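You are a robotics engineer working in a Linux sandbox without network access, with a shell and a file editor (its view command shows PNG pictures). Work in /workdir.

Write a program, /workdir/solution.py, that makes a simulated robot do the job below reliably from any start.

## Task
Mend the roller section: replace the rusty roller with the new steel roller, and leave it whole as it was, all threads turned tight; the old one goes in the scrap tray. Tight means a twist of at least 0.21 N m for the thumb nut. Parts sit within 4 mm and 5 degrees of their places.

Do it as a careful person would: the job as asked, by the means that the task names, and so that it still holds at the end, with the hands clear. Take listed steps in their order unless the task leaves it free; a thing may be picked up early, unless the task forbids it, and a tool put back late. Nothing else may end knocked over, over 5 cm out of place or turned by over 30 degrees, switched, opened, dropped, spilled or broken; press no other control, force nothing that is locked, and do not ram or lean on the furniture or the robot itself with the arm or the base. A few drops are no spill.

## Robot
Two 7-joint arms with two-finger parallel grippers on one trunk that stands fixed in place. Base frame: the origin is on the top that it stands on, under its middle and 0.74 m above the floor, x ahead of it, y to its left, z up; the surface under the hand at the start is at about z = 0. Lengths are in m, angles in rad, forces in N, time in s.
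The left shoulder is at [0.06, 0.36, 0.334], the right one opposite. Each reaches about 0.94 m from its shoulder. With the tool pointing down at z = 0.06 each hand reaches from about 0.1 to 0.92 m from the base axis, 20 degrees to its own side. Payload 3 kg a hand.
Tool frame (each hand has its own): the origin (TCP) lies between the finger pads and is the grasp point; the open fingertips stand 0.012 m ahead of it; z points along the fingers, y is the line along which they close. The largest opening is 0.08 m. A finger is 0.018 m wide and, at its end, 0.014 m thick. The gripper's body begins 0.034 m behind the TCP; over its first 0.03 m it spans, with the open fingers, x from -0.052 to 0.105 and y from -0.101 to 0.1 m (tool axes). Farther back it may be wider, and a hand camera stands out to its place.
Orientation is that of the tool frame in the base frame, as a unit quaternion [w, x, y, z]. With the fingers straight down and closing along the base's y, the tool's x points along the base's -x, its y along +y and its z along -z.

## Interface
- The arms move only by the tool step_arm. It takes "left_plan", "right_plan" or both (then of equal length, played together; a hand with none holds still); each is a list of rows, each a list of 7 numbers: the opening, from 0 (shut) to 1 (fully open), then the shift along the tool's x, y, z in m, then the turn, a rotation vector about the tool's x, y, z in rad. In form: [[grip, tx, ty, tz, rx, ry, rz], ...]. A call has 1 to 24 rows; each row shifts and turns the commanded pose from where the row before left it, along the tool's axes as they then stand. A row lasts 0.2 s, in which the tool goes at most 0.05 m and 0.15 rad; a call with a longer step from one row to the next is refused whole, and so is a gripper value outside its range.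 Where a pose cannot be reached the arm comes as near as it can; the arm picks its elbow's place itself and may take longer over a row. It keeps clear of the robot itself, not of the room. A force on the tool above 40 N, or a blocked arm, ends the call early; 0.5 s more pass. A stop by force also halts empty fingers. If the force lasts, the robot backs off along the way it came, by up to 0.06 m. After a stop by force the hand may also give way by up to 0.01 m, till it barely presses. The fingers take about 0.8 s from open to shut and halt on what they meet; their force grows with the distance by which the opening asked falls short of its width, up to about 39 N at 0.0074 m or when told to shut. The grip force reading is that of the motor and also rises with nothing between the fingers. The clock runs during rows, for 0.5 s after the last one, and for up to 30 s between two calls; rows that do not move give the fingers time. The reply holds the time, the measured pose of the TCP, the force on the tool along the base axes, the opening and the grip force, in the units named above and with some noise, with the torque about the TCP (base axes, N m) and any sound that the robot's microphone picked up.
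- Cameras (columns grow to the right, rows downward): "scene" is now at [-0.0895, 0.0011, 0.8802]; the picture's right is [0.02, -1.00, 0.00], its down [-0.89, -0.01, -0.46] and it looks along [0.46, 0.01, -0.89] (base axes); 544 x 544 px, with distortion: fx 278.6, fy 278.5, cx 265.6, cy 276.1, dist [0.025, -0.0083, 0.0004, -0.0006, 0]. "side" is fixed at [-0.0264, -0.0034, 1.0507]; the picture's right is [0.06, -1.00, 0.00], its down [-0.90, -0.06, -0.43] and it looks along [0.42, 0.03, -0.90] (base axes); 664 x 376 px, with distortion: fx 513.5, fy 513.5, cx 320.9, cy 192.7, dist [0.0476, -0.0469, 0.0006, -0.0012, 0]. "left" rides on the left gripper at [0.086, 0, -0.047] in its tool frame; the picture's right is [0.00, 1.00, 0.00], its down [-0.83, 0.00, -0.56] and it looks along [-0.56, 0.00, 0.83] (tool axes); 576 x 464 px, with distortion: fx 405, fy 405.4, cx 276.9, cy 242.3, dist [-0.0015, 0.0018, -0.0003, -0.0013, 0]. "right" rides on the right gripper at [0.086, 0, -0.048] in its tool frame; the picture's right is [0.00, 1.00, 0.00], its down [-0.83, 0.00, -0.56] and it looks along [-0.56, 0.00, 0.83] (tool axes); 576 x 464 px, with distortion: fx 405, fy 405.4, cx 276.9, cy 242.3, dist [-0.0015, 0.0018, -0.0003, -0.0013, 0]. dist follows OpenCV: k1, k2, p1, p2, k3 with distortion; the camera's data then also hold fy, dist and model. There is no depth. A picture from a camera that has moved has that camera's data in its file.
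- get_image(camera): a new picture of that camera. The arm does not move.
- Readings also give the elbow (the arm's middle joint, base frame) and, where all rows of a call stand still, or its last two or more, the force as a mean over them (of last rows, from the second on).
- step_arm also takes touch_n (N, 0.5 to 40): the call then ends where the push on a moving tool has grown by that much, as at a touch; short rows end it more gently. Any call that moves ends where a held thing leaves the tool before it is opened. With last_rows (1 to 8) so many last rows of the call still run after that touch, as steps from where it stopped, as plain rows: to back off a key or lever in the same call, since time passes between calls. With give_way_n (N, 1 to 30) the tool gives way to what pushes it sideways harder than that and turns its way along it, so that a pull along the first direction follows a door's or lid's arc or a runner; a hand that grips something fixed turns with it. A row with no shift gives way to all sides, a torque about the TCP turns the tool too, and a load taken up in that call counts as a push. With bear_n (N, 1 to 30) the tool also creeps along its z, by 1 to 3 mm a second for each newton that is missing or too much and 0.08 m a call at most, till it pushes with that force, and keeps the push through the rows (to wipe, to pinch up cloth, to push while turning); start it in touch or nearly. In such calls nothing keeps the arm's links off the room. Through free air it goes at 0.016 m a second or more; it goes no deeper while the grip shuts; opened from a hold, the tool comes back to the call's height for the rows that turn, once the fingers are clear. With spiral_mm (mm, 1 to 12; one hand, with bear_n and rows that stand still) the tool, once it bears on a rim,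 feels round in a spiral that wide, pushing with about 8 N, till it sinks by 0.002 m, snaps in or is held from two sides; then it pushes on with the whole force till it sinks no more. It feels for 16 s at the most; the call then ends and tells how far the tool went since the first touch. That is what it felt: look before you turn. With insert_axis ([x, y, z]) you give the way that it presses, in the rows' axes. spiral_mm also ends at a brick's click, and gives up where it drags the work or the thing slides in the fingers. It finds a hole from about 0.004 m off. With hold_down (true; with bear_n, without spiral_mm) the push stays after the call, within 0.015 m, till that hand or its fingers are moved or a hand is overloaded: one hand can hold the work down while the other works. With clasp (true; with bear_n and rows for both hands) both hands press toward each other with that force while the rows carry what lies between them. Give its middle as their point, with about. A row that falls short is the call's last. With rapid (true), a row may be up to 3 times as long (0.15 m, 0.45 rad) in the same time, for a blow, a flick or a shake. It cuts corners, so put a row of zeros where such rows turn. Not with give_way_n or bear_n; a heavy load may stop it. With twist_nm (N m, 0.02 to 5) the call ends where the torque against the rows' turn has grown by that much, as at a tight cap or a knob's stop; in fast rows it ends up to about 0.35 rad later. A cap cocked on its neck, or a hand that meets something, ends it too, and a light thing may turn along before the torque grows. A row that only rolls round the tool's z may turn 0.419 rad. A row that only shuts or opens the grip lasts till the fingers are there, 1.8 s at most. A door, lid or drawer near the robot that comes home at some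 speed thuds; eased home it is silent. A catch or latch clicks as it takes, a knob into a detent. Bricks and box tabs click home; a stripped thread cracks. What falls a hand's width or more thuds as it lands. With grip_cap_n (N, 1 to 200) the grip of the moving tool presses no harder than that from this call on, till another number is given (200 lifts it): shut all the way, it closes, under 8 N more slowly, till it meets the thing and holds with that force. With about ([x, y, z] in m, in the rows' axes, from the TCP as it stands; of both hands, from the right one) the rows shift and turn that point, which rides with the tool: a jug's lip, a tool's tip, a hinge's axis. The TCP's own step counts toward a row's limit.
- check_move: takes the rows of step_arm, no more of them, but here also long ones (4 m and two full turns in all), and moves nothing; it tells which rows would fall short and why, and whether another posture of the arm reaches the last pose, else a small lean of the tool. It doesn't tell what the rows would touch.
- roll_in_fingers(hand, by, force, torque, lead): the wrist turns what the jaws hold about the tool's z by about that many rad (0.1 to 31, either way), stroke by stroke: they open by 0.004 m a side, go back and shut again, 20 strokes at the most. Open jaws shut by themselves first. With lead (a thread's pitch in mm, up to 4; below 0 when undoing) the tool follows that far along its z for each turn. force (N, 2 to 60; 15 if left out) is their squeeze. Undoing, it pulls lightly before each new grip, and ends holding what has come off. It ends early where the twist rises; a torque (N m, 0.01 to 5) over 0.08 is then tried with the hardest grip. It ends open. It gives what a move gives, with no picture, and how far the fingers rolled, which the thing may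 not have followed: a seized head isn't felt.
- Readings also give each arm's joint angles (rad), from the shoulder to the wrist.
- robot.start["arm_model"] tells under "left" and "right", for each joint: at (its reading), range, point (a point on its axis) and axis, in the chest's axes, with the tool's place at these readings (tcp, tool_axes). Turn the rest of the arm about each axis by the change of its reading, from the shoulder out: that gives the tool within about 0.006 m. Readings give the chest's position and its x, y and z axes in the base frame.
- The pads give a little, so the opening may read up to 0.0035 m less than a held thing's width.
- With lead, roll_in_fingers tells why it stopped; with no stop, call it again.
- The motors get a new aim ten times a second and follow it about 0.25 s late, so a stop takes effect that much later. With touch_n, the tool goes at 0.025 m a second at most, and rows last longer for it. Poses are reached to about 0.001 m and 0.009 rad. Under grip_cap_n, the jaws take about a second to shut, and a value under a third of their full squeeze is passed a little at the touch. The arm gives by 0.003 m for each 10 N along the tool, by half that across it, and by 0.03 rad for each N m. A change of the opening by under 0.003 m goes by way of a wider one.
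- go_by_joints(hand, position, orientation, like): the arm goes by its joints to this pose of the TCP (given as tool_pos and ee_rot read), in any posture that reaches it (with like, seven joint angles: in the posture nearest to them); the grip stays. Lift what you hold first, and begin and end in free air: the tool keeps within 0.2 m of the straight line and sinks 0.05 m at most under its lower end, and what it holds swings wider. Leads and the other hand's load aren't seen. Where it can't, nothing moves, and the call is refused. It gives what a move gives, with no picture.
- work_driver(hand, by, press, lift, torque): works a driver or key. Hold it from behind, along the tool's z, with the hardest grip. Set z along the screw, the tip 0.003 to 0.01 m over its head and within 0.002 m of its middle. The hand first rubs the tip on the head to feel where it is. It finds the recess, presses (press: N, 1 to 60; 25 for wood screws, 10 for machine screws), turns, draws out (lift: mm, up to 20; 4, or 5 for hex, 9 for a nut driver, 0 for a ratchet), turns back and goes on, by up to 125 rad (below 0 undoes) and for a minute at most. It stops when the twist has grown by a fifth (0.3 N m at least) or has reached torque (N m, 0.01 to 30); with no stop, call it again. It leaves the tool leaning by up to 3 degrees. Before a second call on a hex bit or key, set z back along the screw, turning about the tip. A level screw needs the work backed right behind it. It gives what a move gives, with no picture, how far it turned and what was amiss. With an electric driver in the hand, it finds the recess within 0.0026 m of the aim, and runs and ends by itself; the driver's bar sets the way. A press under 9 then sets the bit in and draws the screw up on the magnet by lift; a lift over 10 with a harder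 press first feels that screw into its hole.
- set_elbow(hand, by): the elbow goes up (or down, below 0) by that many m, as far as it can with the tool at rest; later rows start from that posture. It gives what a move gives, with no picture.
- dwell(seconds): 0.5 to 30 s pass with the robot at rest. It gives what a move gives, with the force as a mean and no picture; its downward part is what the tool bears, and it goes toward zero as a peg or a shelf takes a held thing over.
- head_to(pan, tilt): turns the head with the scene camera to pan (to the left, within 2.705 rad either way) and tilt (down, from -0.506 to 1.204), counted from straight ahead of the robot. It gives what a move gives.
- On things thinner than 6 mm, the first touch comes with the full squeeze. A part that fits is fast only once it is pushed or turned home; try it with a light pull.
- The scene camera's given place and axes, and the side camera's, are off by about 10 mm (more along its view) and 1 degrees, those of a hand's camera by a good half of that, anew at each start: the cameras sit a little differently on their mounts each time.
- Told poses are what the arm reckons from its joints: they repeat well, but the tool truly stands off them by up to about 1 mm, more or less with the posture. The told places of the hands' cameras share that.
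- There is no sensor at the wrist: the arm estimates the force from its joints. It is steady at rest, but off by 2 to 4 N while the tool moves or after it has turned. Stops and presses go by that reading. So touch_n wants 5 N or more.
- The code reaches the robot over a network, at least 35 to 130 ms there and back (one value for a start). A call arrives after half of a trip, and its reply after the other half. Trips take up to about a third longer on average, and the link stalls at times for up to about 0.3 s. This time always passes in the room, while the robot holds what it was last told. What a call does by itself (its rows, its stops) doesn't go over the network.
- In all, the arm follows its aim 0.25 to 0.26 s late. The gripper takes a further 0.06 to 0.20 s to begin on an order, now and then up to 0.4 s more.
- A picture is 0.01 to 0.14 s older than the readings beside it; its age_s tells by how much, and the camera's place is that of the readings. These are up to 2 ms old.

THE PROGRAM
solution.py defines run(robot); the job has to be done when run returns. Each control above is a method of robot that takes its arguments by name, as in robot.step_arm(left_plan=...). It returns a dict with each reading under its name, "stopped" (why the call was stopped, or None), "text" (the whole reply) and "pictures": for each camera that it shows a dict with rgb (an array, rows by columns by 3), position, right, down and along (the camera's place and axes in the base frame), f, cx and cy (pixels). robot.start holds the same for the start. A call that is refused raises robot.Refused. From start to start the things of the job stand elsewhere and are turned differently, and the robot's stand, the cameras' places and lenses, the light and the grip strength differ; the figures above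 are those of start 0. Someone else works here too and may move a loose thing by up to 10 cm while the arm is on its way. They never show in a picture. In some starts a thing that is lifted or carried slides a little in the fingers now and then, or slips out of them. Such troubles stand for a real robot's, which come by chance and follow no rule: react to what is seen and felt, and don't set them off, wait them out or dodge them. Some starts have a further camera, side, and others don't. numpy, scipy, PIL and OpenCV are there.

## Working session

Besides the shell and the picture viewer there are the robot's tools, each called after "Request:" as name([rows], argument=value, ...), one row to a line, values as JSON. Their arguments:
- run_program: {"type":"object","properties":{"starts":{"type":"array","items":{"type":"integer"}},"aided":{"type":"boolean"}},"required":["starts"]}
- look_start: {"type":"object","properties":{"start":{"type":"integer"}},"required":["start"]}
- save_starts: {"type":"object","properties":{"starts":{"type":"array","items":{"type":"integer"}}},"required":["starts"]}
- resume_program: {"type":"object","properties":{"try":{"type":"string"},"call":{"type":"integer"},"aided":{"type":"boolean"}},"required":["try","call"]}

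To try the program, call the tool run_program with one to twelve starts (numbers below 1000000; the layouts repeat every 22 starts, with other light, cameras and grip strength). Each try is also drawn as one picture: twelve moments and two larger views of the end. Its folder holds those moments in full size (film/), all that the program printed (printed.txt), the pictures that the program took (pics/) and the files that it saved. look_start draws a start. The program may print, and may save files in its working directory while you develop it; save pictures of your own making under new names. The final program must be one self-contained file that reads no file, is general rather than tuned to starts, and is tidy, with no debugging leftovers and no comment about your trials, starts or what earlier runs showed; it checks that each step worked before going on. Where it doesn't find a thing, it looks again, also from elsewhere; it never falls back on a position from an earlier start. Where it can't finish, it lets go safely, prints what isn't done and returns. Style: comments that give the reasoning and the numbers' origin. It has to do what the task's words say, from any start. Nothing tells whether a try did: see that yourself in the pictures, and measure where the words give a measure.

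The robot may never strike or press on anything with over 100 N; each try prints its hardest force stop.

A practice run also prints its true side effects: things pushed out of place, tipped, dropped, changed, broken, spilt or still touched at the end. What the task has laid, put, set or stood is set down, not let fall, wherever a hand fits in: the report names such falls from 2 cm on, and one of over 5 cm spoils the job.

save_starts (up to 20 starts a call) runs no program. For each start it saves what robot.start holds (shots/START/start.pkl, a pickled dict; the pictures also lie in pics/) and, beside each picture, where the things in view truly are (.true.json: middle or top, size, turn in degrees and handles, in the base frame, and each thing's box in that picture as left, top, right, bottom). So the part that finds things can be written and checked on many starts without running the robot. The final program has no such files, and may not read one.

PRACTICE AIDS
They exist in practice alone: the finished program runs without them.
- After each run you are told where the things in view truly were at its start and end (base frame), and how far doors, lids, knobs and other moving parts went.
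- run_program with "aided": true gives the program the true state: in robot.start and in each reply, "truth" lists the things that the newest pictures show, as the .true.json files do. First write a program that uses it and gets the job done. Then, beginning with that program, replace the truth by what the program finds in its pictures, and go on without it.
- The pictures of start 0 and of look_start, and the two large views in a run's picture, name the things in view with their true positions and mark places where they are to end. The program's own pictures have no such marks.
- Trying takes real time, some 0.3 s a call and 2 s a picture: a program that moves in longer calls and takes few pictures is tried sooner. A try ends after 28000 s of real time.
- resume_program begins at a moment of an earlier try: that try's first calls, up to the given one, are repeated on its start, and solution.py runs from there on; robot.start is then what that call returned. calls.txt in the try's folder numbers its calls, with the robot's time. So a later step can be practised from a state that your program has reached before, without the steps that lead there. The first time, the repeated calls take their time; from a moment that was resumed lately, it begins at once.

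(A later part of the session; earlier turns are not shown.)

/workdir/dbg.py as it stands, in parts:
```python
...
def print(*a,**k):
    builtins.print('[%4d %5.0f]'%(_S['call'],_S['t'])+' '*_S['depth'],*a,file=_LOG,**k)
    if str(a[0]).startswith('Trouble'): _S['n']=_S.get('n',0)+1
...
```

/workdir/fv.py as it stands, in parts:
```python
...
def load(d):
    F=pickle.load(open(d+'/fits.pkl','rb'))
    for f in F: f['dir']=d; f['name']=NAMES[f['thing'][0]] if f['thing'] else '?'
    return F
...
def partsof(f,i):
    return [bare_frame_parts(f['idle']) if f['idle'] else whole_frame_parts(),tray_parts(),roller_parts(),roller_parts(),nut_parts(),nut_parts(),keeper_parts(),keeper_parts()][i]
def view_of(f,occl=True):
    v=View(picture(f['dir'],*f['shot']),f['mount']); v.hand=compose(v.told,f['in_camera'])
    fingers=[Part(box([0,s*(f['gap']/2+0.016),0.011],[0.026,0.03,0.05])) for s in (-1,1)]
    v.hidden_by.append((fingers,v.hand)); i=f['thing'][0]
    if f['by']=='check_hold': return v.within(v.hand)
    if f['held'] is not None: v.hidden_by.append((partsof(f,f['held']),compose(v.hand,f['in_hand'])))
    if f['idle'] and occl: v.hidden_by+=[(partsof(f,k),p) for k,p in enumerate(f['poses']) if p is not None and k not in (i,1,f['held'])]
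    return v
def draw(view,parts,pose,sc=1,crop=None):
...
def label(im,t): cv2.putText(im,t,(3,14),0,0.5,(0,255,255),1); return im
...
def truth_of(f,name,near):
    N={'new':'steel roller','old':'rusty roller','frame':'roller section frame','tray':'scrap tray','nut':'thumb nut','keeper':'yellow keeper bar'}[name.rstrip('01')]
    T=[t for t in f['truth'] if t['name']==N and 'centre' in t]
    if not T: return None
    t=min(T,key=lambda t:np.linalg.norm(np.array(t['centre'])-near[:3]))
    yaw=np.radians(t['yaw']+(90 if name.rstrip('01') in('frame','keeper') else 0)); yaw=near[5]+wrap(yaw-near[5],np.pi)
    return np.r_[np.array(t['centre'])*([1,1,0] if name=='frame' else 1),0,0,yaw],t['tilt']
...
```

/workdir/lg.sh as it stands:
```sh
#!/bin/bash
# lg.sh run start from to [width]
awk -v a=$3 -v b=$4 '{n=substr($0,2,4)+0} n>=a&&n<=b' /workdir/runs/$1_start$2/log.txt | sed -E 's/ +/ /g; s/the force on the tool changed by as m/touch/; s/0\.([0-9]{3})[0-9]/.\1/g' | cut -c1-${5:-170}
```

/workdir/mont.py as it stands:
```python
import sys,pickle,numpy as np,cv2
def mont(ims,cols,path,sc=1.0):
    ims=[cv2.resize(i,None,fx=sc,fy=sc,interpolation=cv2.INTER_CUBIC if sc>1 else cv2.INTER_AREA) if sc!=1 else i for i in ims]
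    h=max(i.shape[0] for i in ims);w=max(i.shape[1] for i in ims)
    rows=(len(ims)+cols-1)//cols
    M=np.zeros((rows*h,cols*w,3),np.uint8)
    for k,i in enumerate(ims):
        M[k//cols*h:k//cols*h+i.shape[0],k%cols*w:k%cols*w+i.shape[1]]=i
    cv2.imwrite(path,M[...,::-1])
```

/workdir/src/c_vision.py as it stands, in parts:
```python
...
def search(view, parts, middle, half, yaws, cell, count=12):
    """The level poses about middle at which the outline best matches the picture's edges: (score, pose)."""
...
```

View /workdir/runs/016_start121/film.png

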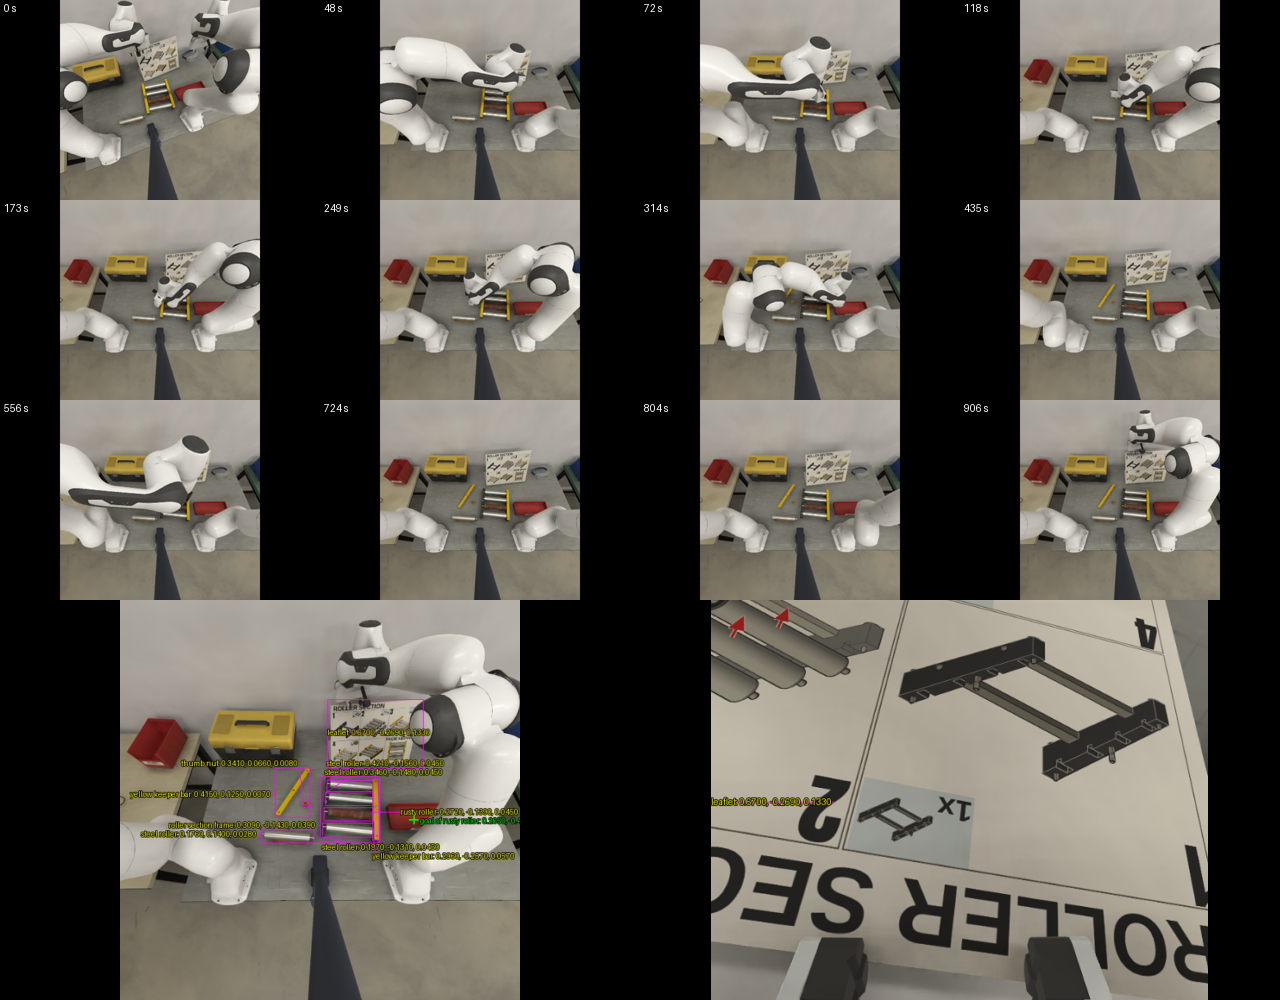

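```bash
cd /workdir; ./lg.sh 016 129 200 262 170 | grep -v unreach | head -30; echo; ./lg.sh 016 122 335 470 190 | grep -v unreach | head -40
```

```text
[ 215 428] park right
[ 215 428] free_spots thumb nut [0.505 0.215 5.6411] room 0.070
[ 216 428] wary leg right [ 0.22 0.18 0.12 0. -0. 4.46]
[ 217 431] wary leg right [ 0.36 0.2 0.12 0. -0. 1.91]
[ 218 434] stop: the held thing left the tool; the com z .114 F [2.2, 0.8, -0.7] grip 0.0 25.8
[ 218 434] Trouble: the part slipped out of the fingers.
[ 218 434] recover right
[ 220 436] take_off thumb nut right
[ 223 441] measure thumb nut 0.00 [.289 .186 .007 0. 0. 3.2056] d [0. 0. 0. 0. 0. 0.] ERR [ 17.8 8.7 -64.5] 0.0 tilt 0 | 
[ 223 441] best_fit thumb nut 0.34 [ .384 .276 .007 -.000 -.000 0. ] ERR [112.4 98.3 -64.5] 0.0 tilt 0
[ 226 445] best_fit thumb nut 0.74 [ .287 .224 0.005 -.000 -.000 0. ] ERR [ 15.3 46.9 -67. ] 0.0 tilt 0
[ 226 445] best_fit thumb nut 0.88 [ .271 .176 .071 -.001 .000 -0. ] ERR [-0.1 -1.1 -0.4] 0.0 tilt 0
[ 229 448] measure thumb nut 0.86 [ .271 .177 .071 -.001 -.000 0. ] d [-0. 0.2 -0.1 -0.3 -0.2 0. ] ERR [-0.1 -0.9 -0.5] 0.0 tilt 0 | 0:17/22 1:8/8
[ 232 452] measure thumb nut 0.92 [ .272 .176 .072 -.003 .003 0. ] d [ 0.5 -0.3 0.6 -1.5 3.3 0. ] ERR [ 0.4 -1.1 0.1] 0.0 tilt 0 | 0:55/60 1:14/15
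[ 246 465] grasp thumb nut [ .273 .181 .081 -.002 -.003 1.201 ] hold -0.005 gap .029 F 33.3
[ 248 467] park right
[ 248 467] free_spots thumb nut [ 0.505 0.23 -.762] room 0.072
[ 252 479] stop: touch z .017 F [-0.3, -0.1, 0.6] grip .029 33.2
[ 253 481] stop: touch z .017 F [-0.4, -0.1, 1.0] grip .029 33.3
[ 258 485] measure thumb nut 0.87 [ .507 .227 .006 .001 -.003 -.764] d [ 1.3 -2.1 -1.1 1.2 -3.1 -0. ] ERR [ 1.1 -1.3 -1.1] 0.0 tilt 0 | 0:37/41 1:9/11
[ 258 485] take_off keeper right
[ 261 489] measure keeper 1.00 [ .219 .176 .056 -.001 .002 .093] d [-0.2 0.2 -0. -0.8 1.4 0.8] ERR [ 0.3 -0.5 -0.2] 0.4 tilt 0 | 0:105/105 2:8/8 4:6/6 6:8/8
[ 262 489] wary leg right [ 0.19 0.14 0.32 -0. -0. 0.88]

[ 335 642] stop: touch z .029 F [1.6, 1.2, -1.4] grip .039 39.0
[ 336 643] stop: touch z .029 F [-1.6, 0.3, -2.6] grip .039 38.9
[ 341 650] measure rusty roller 0.87 [ .263 -.163 .024 -.005 0.004 1.575 ] d [-1.1 0.7 -2.9 0. 11.8 2.1] ERR [-0.6 -0.5 0.4] 0.2 tilt 0 | 0:63/66 1:10/11 2:67/67 3:16/16 4:4/4 5:9/25
[ 341 650] put_on new roller left
[ 346 662] measure new roller 0.55 [.423 .456 .018 0. .011 1.9715] d [ 2.3 1.5 -2.1 0. 1.9 -28.2] ERR [ 1.1 -0.3 -1.8] -2.0 tilt 0 | 0:2/35 1:2/6 2:27/35 3:9/9 4:2/2 5:8/13
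[ 346 662] best_fit new roller 0.78 [ .420 .456 .017 -0. -.001 2. ] ERR [-1.9 -0.5 -2.9] -0.4 tilt 0
[ 350 674] measure new roller 0.98 [ .421 .456 .020 -0. 0.001 2.0013] d [ 1.4 -0.2 3.1 -0. 2.8 1.3] ERR [-0.5 -0.7 0.2] -0.3 tilt 0 | 0:75/77 1:41/41 2:77/77 4:31/34
[ 364 687] grasp new roller [ .407 .487 .025 -.001 .001 -1.145 ] hold 0.035 gap .039 F 39.1
[ 371 697] check_hold new roller True 0.97 [33.8 -0.1 -5.1 0. 0.9 2. ] ERR [ 0.2 -0.7 0.3] -0.2 tilt 0 | 0:65/65 2:63/65 3:67/67 5:54/58
[ 372 697] measure frame 0.70 [ .310 .149 -0. -.000 .002 .166] d [ 0.2 0.3 -0.2 -0.5 0.6 -0.1] ERR [-0.6 -0.7 -0. ] -0.4 tilt 0 | 0:32/32 2:0/34 3:24/25 5:3/3 6:14/32 8:23/23 9:21/22 11:3/3 
[ 380 709] stop: touch z .054 F [-0.7, -0.2, -3.7] grip .039 39.4
[ 381 710] stop: touch z .050 F [3.2, 2.8, -2.4] grip .039 39.0
[ 382 711] stop: touch z .050 F [1.2, -1.0, -1.8] grip .039 38.6
[ 382 711] seat new roller off [ 0.1 -0.9 0.4]
[ 387 716] measure new roller 0.81 [.272 .142 .052 .005 .057 1.7318] d [-1.5 -1. 6.8 0. 57.2 -6.7] ERR [-1.1 -1.6 7.2] -0.8 tilt 0 | 0:43/64 1:9/9 2:64/64 3:13/19 5:6/8
[ 387 716] Trouble: the new roller does not sit in its place.
[ 387 716] recover left
[ 389 717] put_on new roller left
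[ 400 747] measure new roller 1.00 [.272 .144 .044 .005 .024 1.7196] d [ -0.3 2. -8.1 0. -33.2 -12.2] ERR [-1.4 0.4 -0.9] -1.5 tilt 0 | 0:66/66 1:13/13 2:65/65 3:14/14 5:3/3
[ 403 752] measure new roller 0.95 [.273 0.144 .045 .005 .001 1.7323] d [ 1. -0.3 1. 0. -22.9 12.8] ERR [-0.4 0. 0.1] -0.7 tilt 0 | 0:75/75 2:74/74 3:33/37 5:10/12
[ 417 764] grasp new roller [ .279 .109 .050 .003 -.004 1.7321] hold 0.035 gap .039 F 38.7
[ 422 769] check_hold new roller True 0.96 [34. 0.2 -5.4 0. 8.5 1.1] ERR [ 0. -0.3 -0.1] -0.4 tilt 0 | 0:60/60 2:53/60 3:58/58 5:64/67
[ 423 769] measure frame 0.48 [ .313 .151 -.002 0.001 .002 .158] d [ 2.6 1.8 -2.1 1.4 -0.1 -8.6] ERR [ 2.1 1.1 -2.2] -0.9 tilt 0 | 0:20/30 2:0/31 3:6/21 5:0/2 6:24/30 8:23/23 9:20/20 11:3/3 
[ 426 773] measure frame 0.60 [ 0.308 .149 -.000 -.000 .002 .162] d [-2.5 -0.2 -0.1 -0. 0.3 -4.1] ERR [-3. -0.9 -0.1] -0.7 tilt 0 | 1:9/17 2:78/78 3:1/5 6:3/15 7:4/13 8:0/22 9:6/13 18:7/17 1
[ 426 773] best_fit frame 0.60 [ .308 .149 -.000 -.000 .000 .162] ERR [-2.9 -0.9 -0.1] -0.7 tilt 0
[ 429 784] measure frame 0.58 [ .308 .148 -.000 -.000 .002 .162] d [ 0.1 -0.2 0. 0. 0.2 -0.3] ERR [-2.9 -1.1 -0.1] -0.7 tilt 0 | 1:9/19 2:76/78 3:3/7 6:2/16 7:4/13 8:0/23 9:6/13 18:7/17 19:5
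[ 429 784] best_fit frame 0.58 [ .308 0.149 -.000 -.000 .000 .162] ERR [-2.8 -1. -0.1] -0.7 tilt 0
[ 432 797] best_fit frame 0.85 [ .310 .148 -.000 -.000 -.000 0.161 ] ERR [-0.8 -1.3 -0.2] -0.8 tilt 0
[ 432 797] best_fit frame 0.33 [ .276 .112 0.065 -0. 0. 1.7568] ERR [-34.5 -37.3 65. ] -89.3 tilt 0
[ 435 810] measure frame 0.58 [ .308 .148 -0. -.000 .000 .161] d [-2.1 0.1 0.1 -0.1 0.5 0.7] ERR [-2.9 -1.2 -0. ] -0.7 tilt 0 | 1:9/16 2:79/79 3:1/5 6:2/15 7:4/13 8:1/23 9:6/13 18:7/17 19:2/
[ 435 810] best_fit frame 0.59 [ .236 .137 -.000 -.000 .000 .160] ERR [-74.4 -12.7 -0.1] -0.8 tilt 0
[ 438 824] measure frame 0.33 [ .239 .136 -.000 -.000 .000 .131] d [ 2.6 -0.9 -0.2 0.1 0.2 -28.7] ERR [-71.8 -13.6 -0.3] -2.5 tilt 0 | 0:3/54 1:2/14 2:6/65 4:0/2 6:1/3 8:10/22 9:7/15 11:4/4 
[ 438 824] best_fit frame 0.81 [ .310 .149 -.000 .000 .001 .160] ERR [-0.2 -0.9 -0.3] -0.8 tilt 0
[ 438 824] overview right
[ 440 836] head_matches frame [ 0.54 -0. 2.72] ERR [ 231. -154. 0.] -34.2 tilt 0 ; [0.56 0.01 3.04] ERR [ 247. -138. 0.] -15.8 tilt 0
[ 443 845] best_fit frame 0.39 [ 0.412 -.122 -0. 0. 0. 3.1658] ERR [ 101. -272.6 -0. ] -8.6 tilt 0
[ 443 845] best_fit frame 0.32 [.500 .097 0.065 0. 0. 0.135 ] ERR [189.2 -52.2 65. ] -2.3 tilt 0
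[ 447 845] wary leg right [ 0.49 0.12 0.32 0. 0. -1.2 ]
[ 448 857] wary leg right [0.24 0.22 0.32 0. 0. 0.19]
[ 451 870] wary leg right [0.22 0.32 0.32 0. 0. 1.57]
```

```bash
cd /workdir; ./lg.sh 016 111 95 330 170 | grep -v unreach | head -60
```

```text
[ 122 250] park left
[ 122 250] free_spots thumb nut [ 0.4 -0.325 .441] room 0.050
[ 126 260] stop: touch z .017 F [0.5, -0.1, -0.8] grip .028 32.7
[ 127 261] stop: touch z .017 F [-0.4, -0.7, -0.2] grip .028 32.8
[ 132 265] measure thumb nut 0.94 [ .400 -.324 .006 .001 -.008 .443] d [ 0.2 0.1 -1.2 0.2 -3.1 0. ] ERR [ 0.9 0.1 -1.2] 0.0 tilt 0 | 0:38/42 1:11/11
[ 132 265] take_off keeper left
[ 135 269] measure keeper 1.00 [ 0.275 -.149 .057 -.000 .004 -.070] d [-1.8 0.3 0.5 0.5 5.6 -4.6] ERR [0. 0.6 0.6] -0.1 tilt 0 | 0:150/150 4:6/6 6:8/8
[ 138 271] measure keeper 0.95 [ .275 -.149 .056 -.000 .001 -.070] d [ 0.5 -0.3 -0.7 -0.1 -3. 0.2] ERR [ 0.5 0.3 -0.1] -0.1 tilt 0 | 0:184/184 4:10/13
[ 152 284] grasp keeper [ .282 -.150 .064 -.000 0.002 -0.078 ] hold -0.007 gap .021 F 33.6
[ 155 287] check_hold keeper True 0.91 [-7.6 -0. -7.8 -0. 0.1 4. ] ERR [ 0.2 -0.3 -0. ] -0.2 tilt 0 | 0:180/185 4:16/22
[ 155 287] park left
[ 155 287] free_spots keeper [ 0.37 0.305 -1.2561] room 0.102
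[ 159 297] stop: touch z .016 F [-0.6, -0.4, 0.1] grip .021 33.3
[ 160 298] stop: touch z .016 F [0.8, -0.4, 0.3] grip .021 32.8
[ 165 304] measure keeper 0.00 [ .387 .299 -.015 -.005 .004 -.872] d [-12.5 -5.1 -24.8 -4.5 2.9 -5.4] ERR [-12.8 -5.3 -22.7] 0.0 tilt 0 | 0:117/181 2:2/8 4:0/8 6:0/8
[ 165 304] best_fit keeper 0.43 [.483 .197 .005 .000 .005 2.2437] ERR [ 83.6 -107.4 -1.9] -1.4 tilt 0
[ 168 310] best_fit keeper 0.90 [ .400 .304 .007 -.004 -.003 2.2702] ERR [ 0.4 -0.8 0.1] 0.1 tilt 0
[ 168 310] best_fit keeper 0.29 [ .391 .352 0.063 .000 -.006 2.2694] ERR [-8.5 47.1 56. ] 0.0 tilt 0
[ 171 316] measure keeper 0.00 [ .380 .296 -.036 .023 .003 2.2728] d [-19.7 -7.3 -43.6 27.6 7. 2.6] ERR [-19.3 -8.1 -43.5] 0.2 tilt 0 | 0:161/174 2:0/8 4:0/8 6:3/8
[ 171 316] best_fit keeper 0.41 [.485 .195 .005 .001 .008 2.2443] ERR [ 85.3 -109.5 -1.6] -1.4 tilt 0
[ 171 316] overview left
[ 178 334] head_matches keeper [0.31 0.07 3.08] ERR [ 22. -12. -50.] 0.5 tilt 0 ; [0.4 0.29 2.28] ERR [ 1. -20. 0.] 0.6 tilt 0
[ 184 350] best_fit keeper 0.76 [ 0.49 .204 .003 0.005 -.001 2.2753] ERR [ 90. -100.1 -3.6] 0.4 tilt 0
[ 184 350] best_fit keeper 0.75 [ 0.425 .065 .061 -.001 -.001 3.0674] ERR [133. -12.4 4.4] -0.3 tilt 0
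[ 187 358] measure keeper 0.48 [ 0.489 .201 0.003 .008 -.003 2.2745] d [-1. -3.1 -0.4 3.3 -2.3 -0.8] ERR [ 89. -103.2 -4. ] 0.3 tilt 0 | 0:122/195 2:0/8 4:3/8 6:4/9
[ 187 358] best_fit keeper 1.00 [ .400 .305 .005 -.013 .009 2.2693] ERR [ 0.2 0.4 -1.9] 0.0 tilt 0
[ 190 364] measure keeper 0.00 [ .377 .299 -.037 .011 .013 2.2773] d [-22.5 -5.7 -42.3 25.2 3.8 8. ] ERR [-22.3 -5.3 -44.2] 0.5 tilt 0 | 0:172/177 2:0/8 4:0/8 6:0/8
[ 190 364] best_fit keeper 0.49 [.485 .195 .004 0.001 0.008 2.2439] ERR [ 85.6 -109.8 -2.8] -1.4 tilt 0
[ 193 371] measure keeper 0.51 [ .410 .069 .054 -.002 -.027 3.0691] d [-14.9 3.7 -7.3 -0.5 -26.8 1.7] ERR [118.1 -8.7 -2.9] -0.2 tilt 0 | 0:71/115 2:2/8
[ 193 371] best_fit keeper 0.17 [ .455 .171 .056 .001 -.005 2.2135] ERR [ 55.7 -133.3 49.6] -3.2 tilt 0
[ 196 376] measure keeper 0.56 [ .402 .069 .052 -.002 -.042 3.0685] d [ -7.9 0.4 -1.3 -0.2 -14.8 -0.6] ERR [110.2 -8.3 -4.2] -0.2 tilt 0 | 0:64/105 2:3/8
[ 196 376] best_fit keeper 0.26 [ .459 .043 0.054 0. -.000 1.6266] ERR [167.4 -34.1 -3. ] -82.8 tilt 0
[ 199 381] best_fit keeper 0.53 [ .490 .205 .002 .004 -.000 2.274 ] ERR [ 90.1 -99.7 -4.9] 0.3 tilt 0
[ 199 381] best_fit keeper 0.47 [ .361 .072 .062 -.024 .012 3.0701] ERR [69.1 -5.4 5.5] -0.1 tilt 0
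[ 213 410] best_fit keeper 1.00 [ .403 .306 .004 -.005 -.002 2.28 ] ERR [ 3.6 1.5 -2.5] 0.6 tilt 0
[ 213 410] best_fit keeper 0.30 [ .388 .276 .068 -.002 .009 2.2886] ERR [-11.5 -28.4 61.8] 1.1 tilt 0
[ 223 437] measure keeper 0.00 [ .377 .299 -.037 .019 .009 2.2761] d [-26.3 -7.3 -42. 25.3 11.3 -3.8] ERR [-22.7 -5.8 -44.5] 0.4 tilt 0 | 0:168/175 2:0/8 4:0/8 6:0/8
[ 223 437] best_fit keeper 0.42 [.483 .196 .004 .000 .010 2.2437] ERR [ 83.7 -108.1 -2.7] -1.4 tilt 0
[ 226 445] best_fit keeper 0.70 [ .400 .307 .010 .000 -.009 2.2683] ERR [0.1 2.4 3.9] -0.0 tilt 0
[ 226 445] best_fit keeper 0.36 [0.403 .337 .072 .000 .001 2.2722] ERR [ 3. 32.9 65.2] 0.2 tilt 0
[ 229 452] measure keeper 0.00 [ .388 .300 -.017 .004 -.023 2.2506] d [-12. -7.2 -28.1 4.3 -14. -17.7] ERR [-11.9 -4.9 -24.2] -1.1 tilt 0 | 0:88/178 2:2/8 4:0/8 6:4/8
[ 229 452] best_fit keeper 0.40 [.483 .199 .006 0.001 .006 2.2454] ERR [ 83.5 -105.3 -0.3] -1.3 tilt 0
[ 241 479] best_fit keeper 1.00 [ 0.402 .307 .005 .008 -.000 2.2782] ERR [ 2. 2.5 -1.4] 0.5 tilt 0
[ 241 479] best_fit keeper 0.34 [ .265 .344 .070 .000 -.000 2.2797] ERR [-134.8 39.5 63.1] 0.6 tilt 0
[ 251 507] measure keeper 0.00 [ .377 .299 -.037 .036 .011 2.277 ] d [-24.4 -8.3 -42.8 27.5 11.2 -1.1] ERR [-22.4 -5.8 -44.1] 0.5 tilt 0 | 0:170/176 2:0/8 4:0/8 6:0/8
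[ 251 507] best_fit keeper 0.49 [.484 .197 .004 .001 .010 2.2446] ERR [ 84.1 -107.9 -2.4] -1.4 tilt 0
[ 254 516] best_fit keeper 1.00 [ .400 0.306 .004 .000 -.008 2.2781] ERR [ 0.9 1. -2.2] 0.5 tilt 0
[ 254 516] best_fit keeper 0.30 [ .394 .259 .054 -.001 0.018 2.2616] ERR [ -5.3 -45.2 47.1] -0.4 tilt 0
[ 257 525] measure keeper 0.00 [ .377 .299 -.036 .027 0.005 2.274 ] d [-23.1 -6.7 -41.7 27.7 13.6 -4.1] ERR [-22.2 -5.7 -43.9] 0.3 tilt 0 | 0:170/176 2:0/8 4:0/8 6:0/8
[ 257 525] best_fit keeper 0.49 [.484 .196 .004 .001 .011 2.2443] ERR [ 84.1 -108.5 -2.8] -1.4 tilt 0
[ 260 534] best_fit keeper 0.41 [ .339 -.241 .005 .000 -.012 1.5876] ERR [ 47.3 -319.2 -51.4] -85.0 tilt 0
[ 260 534] best_fit keeper 0.39 [ .217 .079 .064 -.002 0.025 3.0511] ERR [-74.3 1.1 7.5] -1.2 tilt 0
[ 263 540] best_fit keeper 0.34 [ .614 -.077 .005 .000 .004 2.3657] ERR [ 322.6 -155.7 -51.1] -40.5 tilt 0
[ 263 540] best_fit keeper 0.53 [ .379 .071 .056 .005 .026 -.057] ERR [87.2 -6.3 -0.6] 0.7 tilt 0
[ 275 548] best_fit keeper 0.35 [ .215 -.381 .013 -.000 .006 1.5705] ERR [ -76.7 -459.8 -43.2] -86.0 tilt 0
[ 275 548] best_fit keeper 0.27 [ 0.296 -.351 .087 -.000 -.015 1.5768] ERR [ 4. -429.3 30.3] -85.7 tilt 0
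[ 278 556] best_fit keeper 0.32 [ .317 -.366 .019 .000 .009 1.5685] ERR [ 25.1 -444.8 -37.9] -86.1 tilt 0
[ 278 556] best_fit keeper 0.32 [ .304 -.380 .072 .000 .002 1.5701] ERR [ 12.3 -458.3 15.9] -86.0 tilt 0
[ 311 580] best_fit keeper 0.34 [ .313 -.336 .005 .000 .001 1.5751] ERR [ 21.6 -414.5 -51.4] -85.8 tilt 0
[ 311 580] best_fit keeper 0.30 [ .466 -.294 .082 -.000 .005 .864] ERR [ 174.2 -372.8 25.2] 53.5 tilt 0
```

```bash
cd /workdir; cat > t21.py <<'EOF'
from fv import *
ims=[]
for d,call,name in (('016_start111',171,'keeper'),('016_start122',387,'new'),('016_start122',423,'frame'),('016_start122',426,'frame')):
    F=[f for f in load('runs/'+d) if f['shot'][0]==call and f['name'].startswith(name)]
    f=F[0]; v=view_of(f); parts=partsof(f,f['thing'][0]); tr,_=truth_of(f,f['name'],f['guess'])
    for R in (WIDE,(12,8,5,3,2.5,2),(5,3,2.5,2)):
        p,_,s=fit([v],parts,f['guess'],f['slack'],reaches=R); print(d,call,R,round(s,2),((p-tr)*1000).round(1))
    ims.append(label(draw(v,parts,p),d+' %d'%call))
cv2.imwrite('v/a.png',np.vstack([np.hstack(ims[:2]),np.hstack(ims[2:])])[...,::-1])
EOF
python3 t21.py
```

```text
016_start111 171 (30, 20, 12, 8, 5, 3, 2.5, 2) 0.61 [-19.3  -8.1 -43.5  23.5   3.2   3.9]
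016_start111 171 (12, 8, 5, 3, 2.5, 2) 0.59 [-21.6  -5.5 -43.7  23.2   2.5   3.7]
016_start111 171 (5, 3, 2.5, 2) 0.99 [-0.5 -0.9 -0.9  2.1  7.   6.4]
016_start122 387 (30, 20, 12, 8, 5, 3, 2.5, 2) 0.81 [ -1.1  -1.6   7.2   5.6  57.7 -13.5]
016_start122 387 (12, 8, 5, 3, 2.5, 2) 0.81 [ -1.1  -1.6   7.2   5.6  57.7 -13.5]
016_start122 387 (5, 3, 2.5, 2) 0.95 [-0.6 -0.1  0.6  5.6 -1.2 -7.3]
016_start122 423 (30, 20, 12, 8, 5, 3, 2.5, 2) 0.48 [  2.1   1.1  -2.2   1.    2.3 -16.2]
016_start122 423 (12, 8, 5, 3, 2.5, 2) 0.8 [  0.2  -0.9  -0.1  -0.7   2.4 -14.6]
016_start122 423 (5, 3, 2.5, 2) 0.8 [  0.2  -0.9  -0.1  -0.7   2.4 -14.6]
016_start122 426 (30, 20, 12, 8, 5, 3, 2.5, 2) 0.6 [ -3.   -0.9  -0.1  -0.5   2.6 -11.7]
016_start122 426 (12, 8, 5, 3, 2.5, 2) 0.6 [ -3.   -0.9  -0.1  -0.5   2.6 -11.7]
016_start122 426 (5, 3, 2.5, 2) 0.92 [ -0.6  -0.6  -0.1  -0.1   2.3 -12.2]
```

View /workdir/v/a.png

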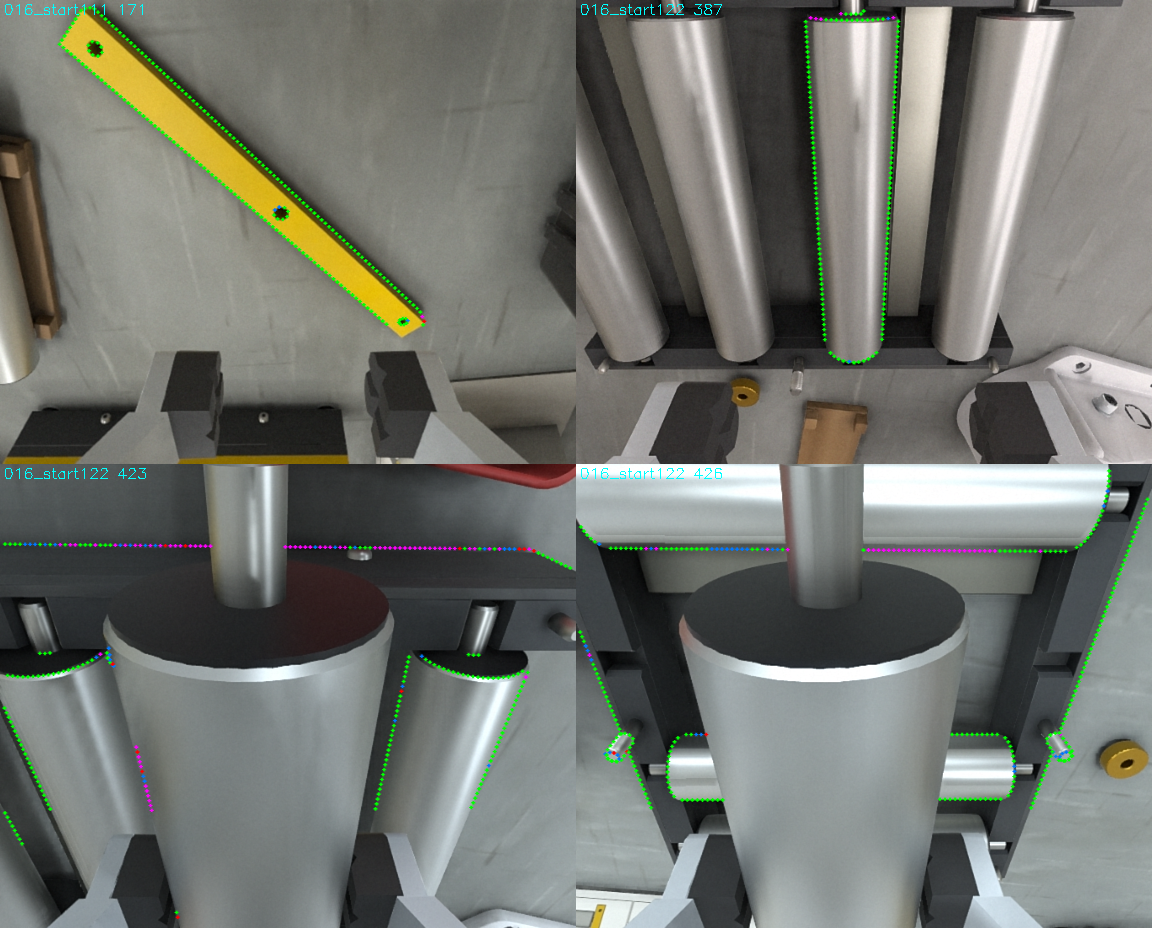

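```bash
cd /workdir; ./lg.sh 016 121 545 580 150 | head -24; ./lg.sh 016 121 216 219 150;  grep -c . runs/016_start121/calls.txt; sed -n 264,271p runs/016_start121/calls.txt
```

```text
[ 546 860] best_fit thumb nut 0.57 [ .647 -0.254 .006 -.000 -.000 -0. ] ERR [360.6 -45. -1.3] 0.0 tilt 180
[ 546 860] best_fit thumb nut 0.50 [ .661 -.195 .071 .000 .000 0. ] ERR [374.1 13.4 63.9] 0.0 tilt 180
[ 549 864] measure thumb nut 0.42 [ .649 -.263 .006 0. -0. -0. ] d [ 1.7 -9.7 -0. 0.2 0.1 -0. ] ERR [362.3 -54.8 -1.3] 0.0 tilt 180 | 0:5/18 1:5/8
[ 549 864] best_fit thumb nut 0.77 [ .684 -.156 .007 .000 -0. -0. ] ERR [397.2 52.4 -0.8] 0.0 tilt 180
[ 552 866] measure thumb nut 0.33 [ .681 -.158 0.005 .000 -.000 -0. ] d [-2.7 -1.9 -2.2 0.3 -0.2 -0. ] ERR [394.5 50.5 -3. ] 0.0 tilt 180 | 0:4/18 1:4
[ 552 866] best_fit thumb nut 0.66 [ .667 -.186 .006 -.000 .000 -0. ] ERR [380.5 22.3 -1.4] 0.0 tilt 180
[ 553 866] wary leg right [ 0.56 -0.2 0.32 -0. -0. 0.31]
[ 554 868] wary leg right [ 0.62 -0.19 0.32 -0. -0. 0.29]
[ 555 871] wary leg right [ 0.67 -0.19 0.32 0. 0. 0.28]
[ 556 874] wary leg right [ 0.67 -0.19 0.05 0. 0. 0.28]
[ 557 878] stop: touch z .254 F [1.2, 0.0, 2.1] grip .043 0.2
[ 558 879] stop: touch z .252 F [0.3, 1.1, 0.2] grip .043 0.1
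[ 559 880] stop: touch z .249 F [-0.2, -1.1, 0.0] grip .043 0.0
[ 560 882] stop: touch z .243 F [1.2, 0.2, -1.3] grip .043 0.0
[ 561 883] stop: touch z .239 F [-0.1, 1.0, 0.9] grip .043 0.0
[ 562 884] stop: touch z .236 F [0.4, 1.1, 2.1] grip .043 0.1
[ 563 886] stop: touch z .233 F [-0.6, -2.1, -1.7] grip .043 0.1
[ 564 887] stop: touch z .228 F [0.0, 0.7, 3.5] grip .043 0.0
[ 565 888] stop: touch z .227 F [-0.7, -0.4, 1.8] grip .043 0.1
[ 565 888] Trouble: the hand met something on its way.
[ 565 888] recover right
[ 567 890] take_off thumb nut right
[ 570 892] measure thumb nut 0.00 [ .667 -.186 .006 -.000 .000 -0. ] d [0. 0. 0. 0. 0. 0.] ERR [380.5 22.3 -1.4] 0.0 tilt 180 | 
[ 570 892] best_fit thumb nut 0.77 [ .701 -.166 .006 -.000 -0. 0. ] ERR [414.5 42.2 -1.4] 0.0 tilt 180
[ 217 407] park left
[ 217 407] free_spots thumb nut [ 0.1 -0.22 1.587] room 0.040
[ 219 410] stop: the held thing left the tool; the com z .115 F [-0.6, -1.1, -0.5] grip 0.0 25.4
[ 219 410] Trouble: the left arm stopped in row 10 (left hand): the held thing left the tool; the commanded pose is now the measured one.
[ 219 410] recover left
575
264 497.5 s step_arm
265 497.5 s get_image
266 499.8 s step_arm
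267 503.1 s go_by_joints
268 505.7 s go_by_joints
269 509.7 s go_by_joints
270 511.7 s step_arm
271 512.4 s step_arm
```

```bash
cd /workdir; cat > t22.py <<'EOF'
from fv import *
import re
# aloft/any best_fit statistics, true vs false
from collections import defaultdict
S=defaultdict(list)
for d in sorted(glob.glob('runs/016_*'))+sorted(glob.glob('runs/015_*')):
    for l in open(d+'/log.txt'):
        m=re.search(r'best_fit (.*?) (\d\.\d\d) \[.*ERR \[(.*?)\]',l)
        if m:
            e=np.linalg.norm(np.array(m[3].split(),float)); S[m[1],e<12].append(float(m[2]))
for k in sorted(S): print(k,np.sort(S[k])[::-1][:22] if not k[1] else np.sort(S[k])[:22])
EOF
python3 t22.py
```

```text
('frame', np.False_) [0.59 0.59 0.58 0.58 0.56 0.56 0.55 0.53 0.49 0.45 0.45 0.44 0.44 0.43 0.41 0.41 0.4  0.4  0.39 0.39 0.39 0.38]
('frame', np.True_) [0.45 0.55 0.55 0.55 0.56 0.57 0.57 0.57 0.57 0.57 0.57 0.58 0.58 0.58 0.58 0.58 0.58 0.59 0.59 0.59 0.59 0.6 ]
('keeper', np.False_) [0.79 0.76 0.75 0.68 0.53 0.53 0.49 0.49 0.49 0.47 0.43 0.42 0.41 0.41 0.4  0.39 0.38 0.36 0.35 0.34 0.34 0.34]
('keeper', np.True_) [0.7  0.7  0.74 0.9  0.9  1.   1.   1.   1.   1.   1.  ]
('new roller', np.False_) [0.72 0.69 0.69 0.67 0.67 0.67 0.65 0.65 0.64 0.63 0.62 0.6  0.6  0.58 0.58 0.58 0.58 0.58 0.58 0.58 0.57 0.55]
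('new roller', np.True_) [0.6  0.66 0.71 0.78 0.82 0.86 0.89 0.9  0.92 0.97]
('scrap tray', np.True_) [0.63 0.68 0.83 1.  ]
('thumb nut', np.False_) [0.8  0.77 0.77 0.75 0.74 0.69 0.66 0.66 0.65 0.65 0.62 0.61 0.57 0.57 0.57 0.55 0.55 0.54 0.54 0.53 0.51 0.5 ]
('thumb nut', np.True_) [0.59 0.8  0.88]
```

```bash
cd /workdir; ./lg.sh 016 121 252 276 150 | grep -v best_fit | head; sed -n 252,272p runs/016_start121/calls.txt | tr '\n' ';'; echo; sed -n 1,14p runs/016_start121/calls.txt | tr '\n' ';'; ls runs/016_start121/pics | sed -n 30,50p | tr '\n' ' '
```

```text
[ 252 470] measure thumb nut 0.00 [ .653 -0.156 .072 -0. .000 -0. ] d [0. 0. 0. 0. 0. 0.] ERR [366.5 53. 64.1] 0.0 tilt 180 | 
[ 270 510] REFUSED go_by_joints it found no way there; nothing moved
[ 270 510] Trouble: it found no way there; nothing moved.
[ 270 510] recover left
[ 272 512] take_off thumb nut left
[ 273 512] unreachable left [ 0.324 0.015 0.115 0. 0. -0.919]
[ 274 512] unreachable left [ 0.324 0.015 0.115 0. 0. -0.919]
[ 275 512] unreachable left [ 0.324 0.015 0.115 0. 0. -0.919]
[ 276 512] unreachable left [ 0.321 0.01 0.115 0. 0. -0.133]
252 469.7 s get_image;253 470.4 s check_move;254 473.8 s step_arm;255 473.8 s get_image;256 476.0 s step_arm;257 478.6 s go_by_joints;258 481.2 s go_by_joints;259 485.3 s go_by_joints;260 489.3 s go_by_joints;261 491.9 s go_by_joints;262 494.6 s go_by_joints;263 494.7 s check_move;264 497.5 s step_arm;265 497.5 s get_image;266 499.8 s step_arm;267 503.1 s go_by_joints;268 505.7 s go_by_joints;269 509.7 s go_by_joints;270 511.7 s step_arm;271 512.4 s step_arm;272 512.6 s check_move;
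1 2.1 s step_arm;2 4.3 s go_by_joints;3 7.2 s go_by_joints;4 10.6 s go_by_joints;5 12.0 s step_arm;6 14.0 s go_by_joints;7 17.2 s go_by_joints;8 18.6 s head_to;9 18.6 s get_image;10 33.0 s go_by_joints;11 36.4 s go_by_joints;12 38.9 s go_by_joints;13 39.0 s check_move;14 43.4 s step_arm;065_right.png 068_right.json 068_right.png 072_right.json 072_right.png 077_right.json 077_right.png 080_right.json 080_right.png 084_right.json 084_right.png 091_right.json 091_right.png 095_right.json 095_right.png 098_right.json 098_right.png 152_right.json 152_right.png 155_right.json 155_right.png 
```

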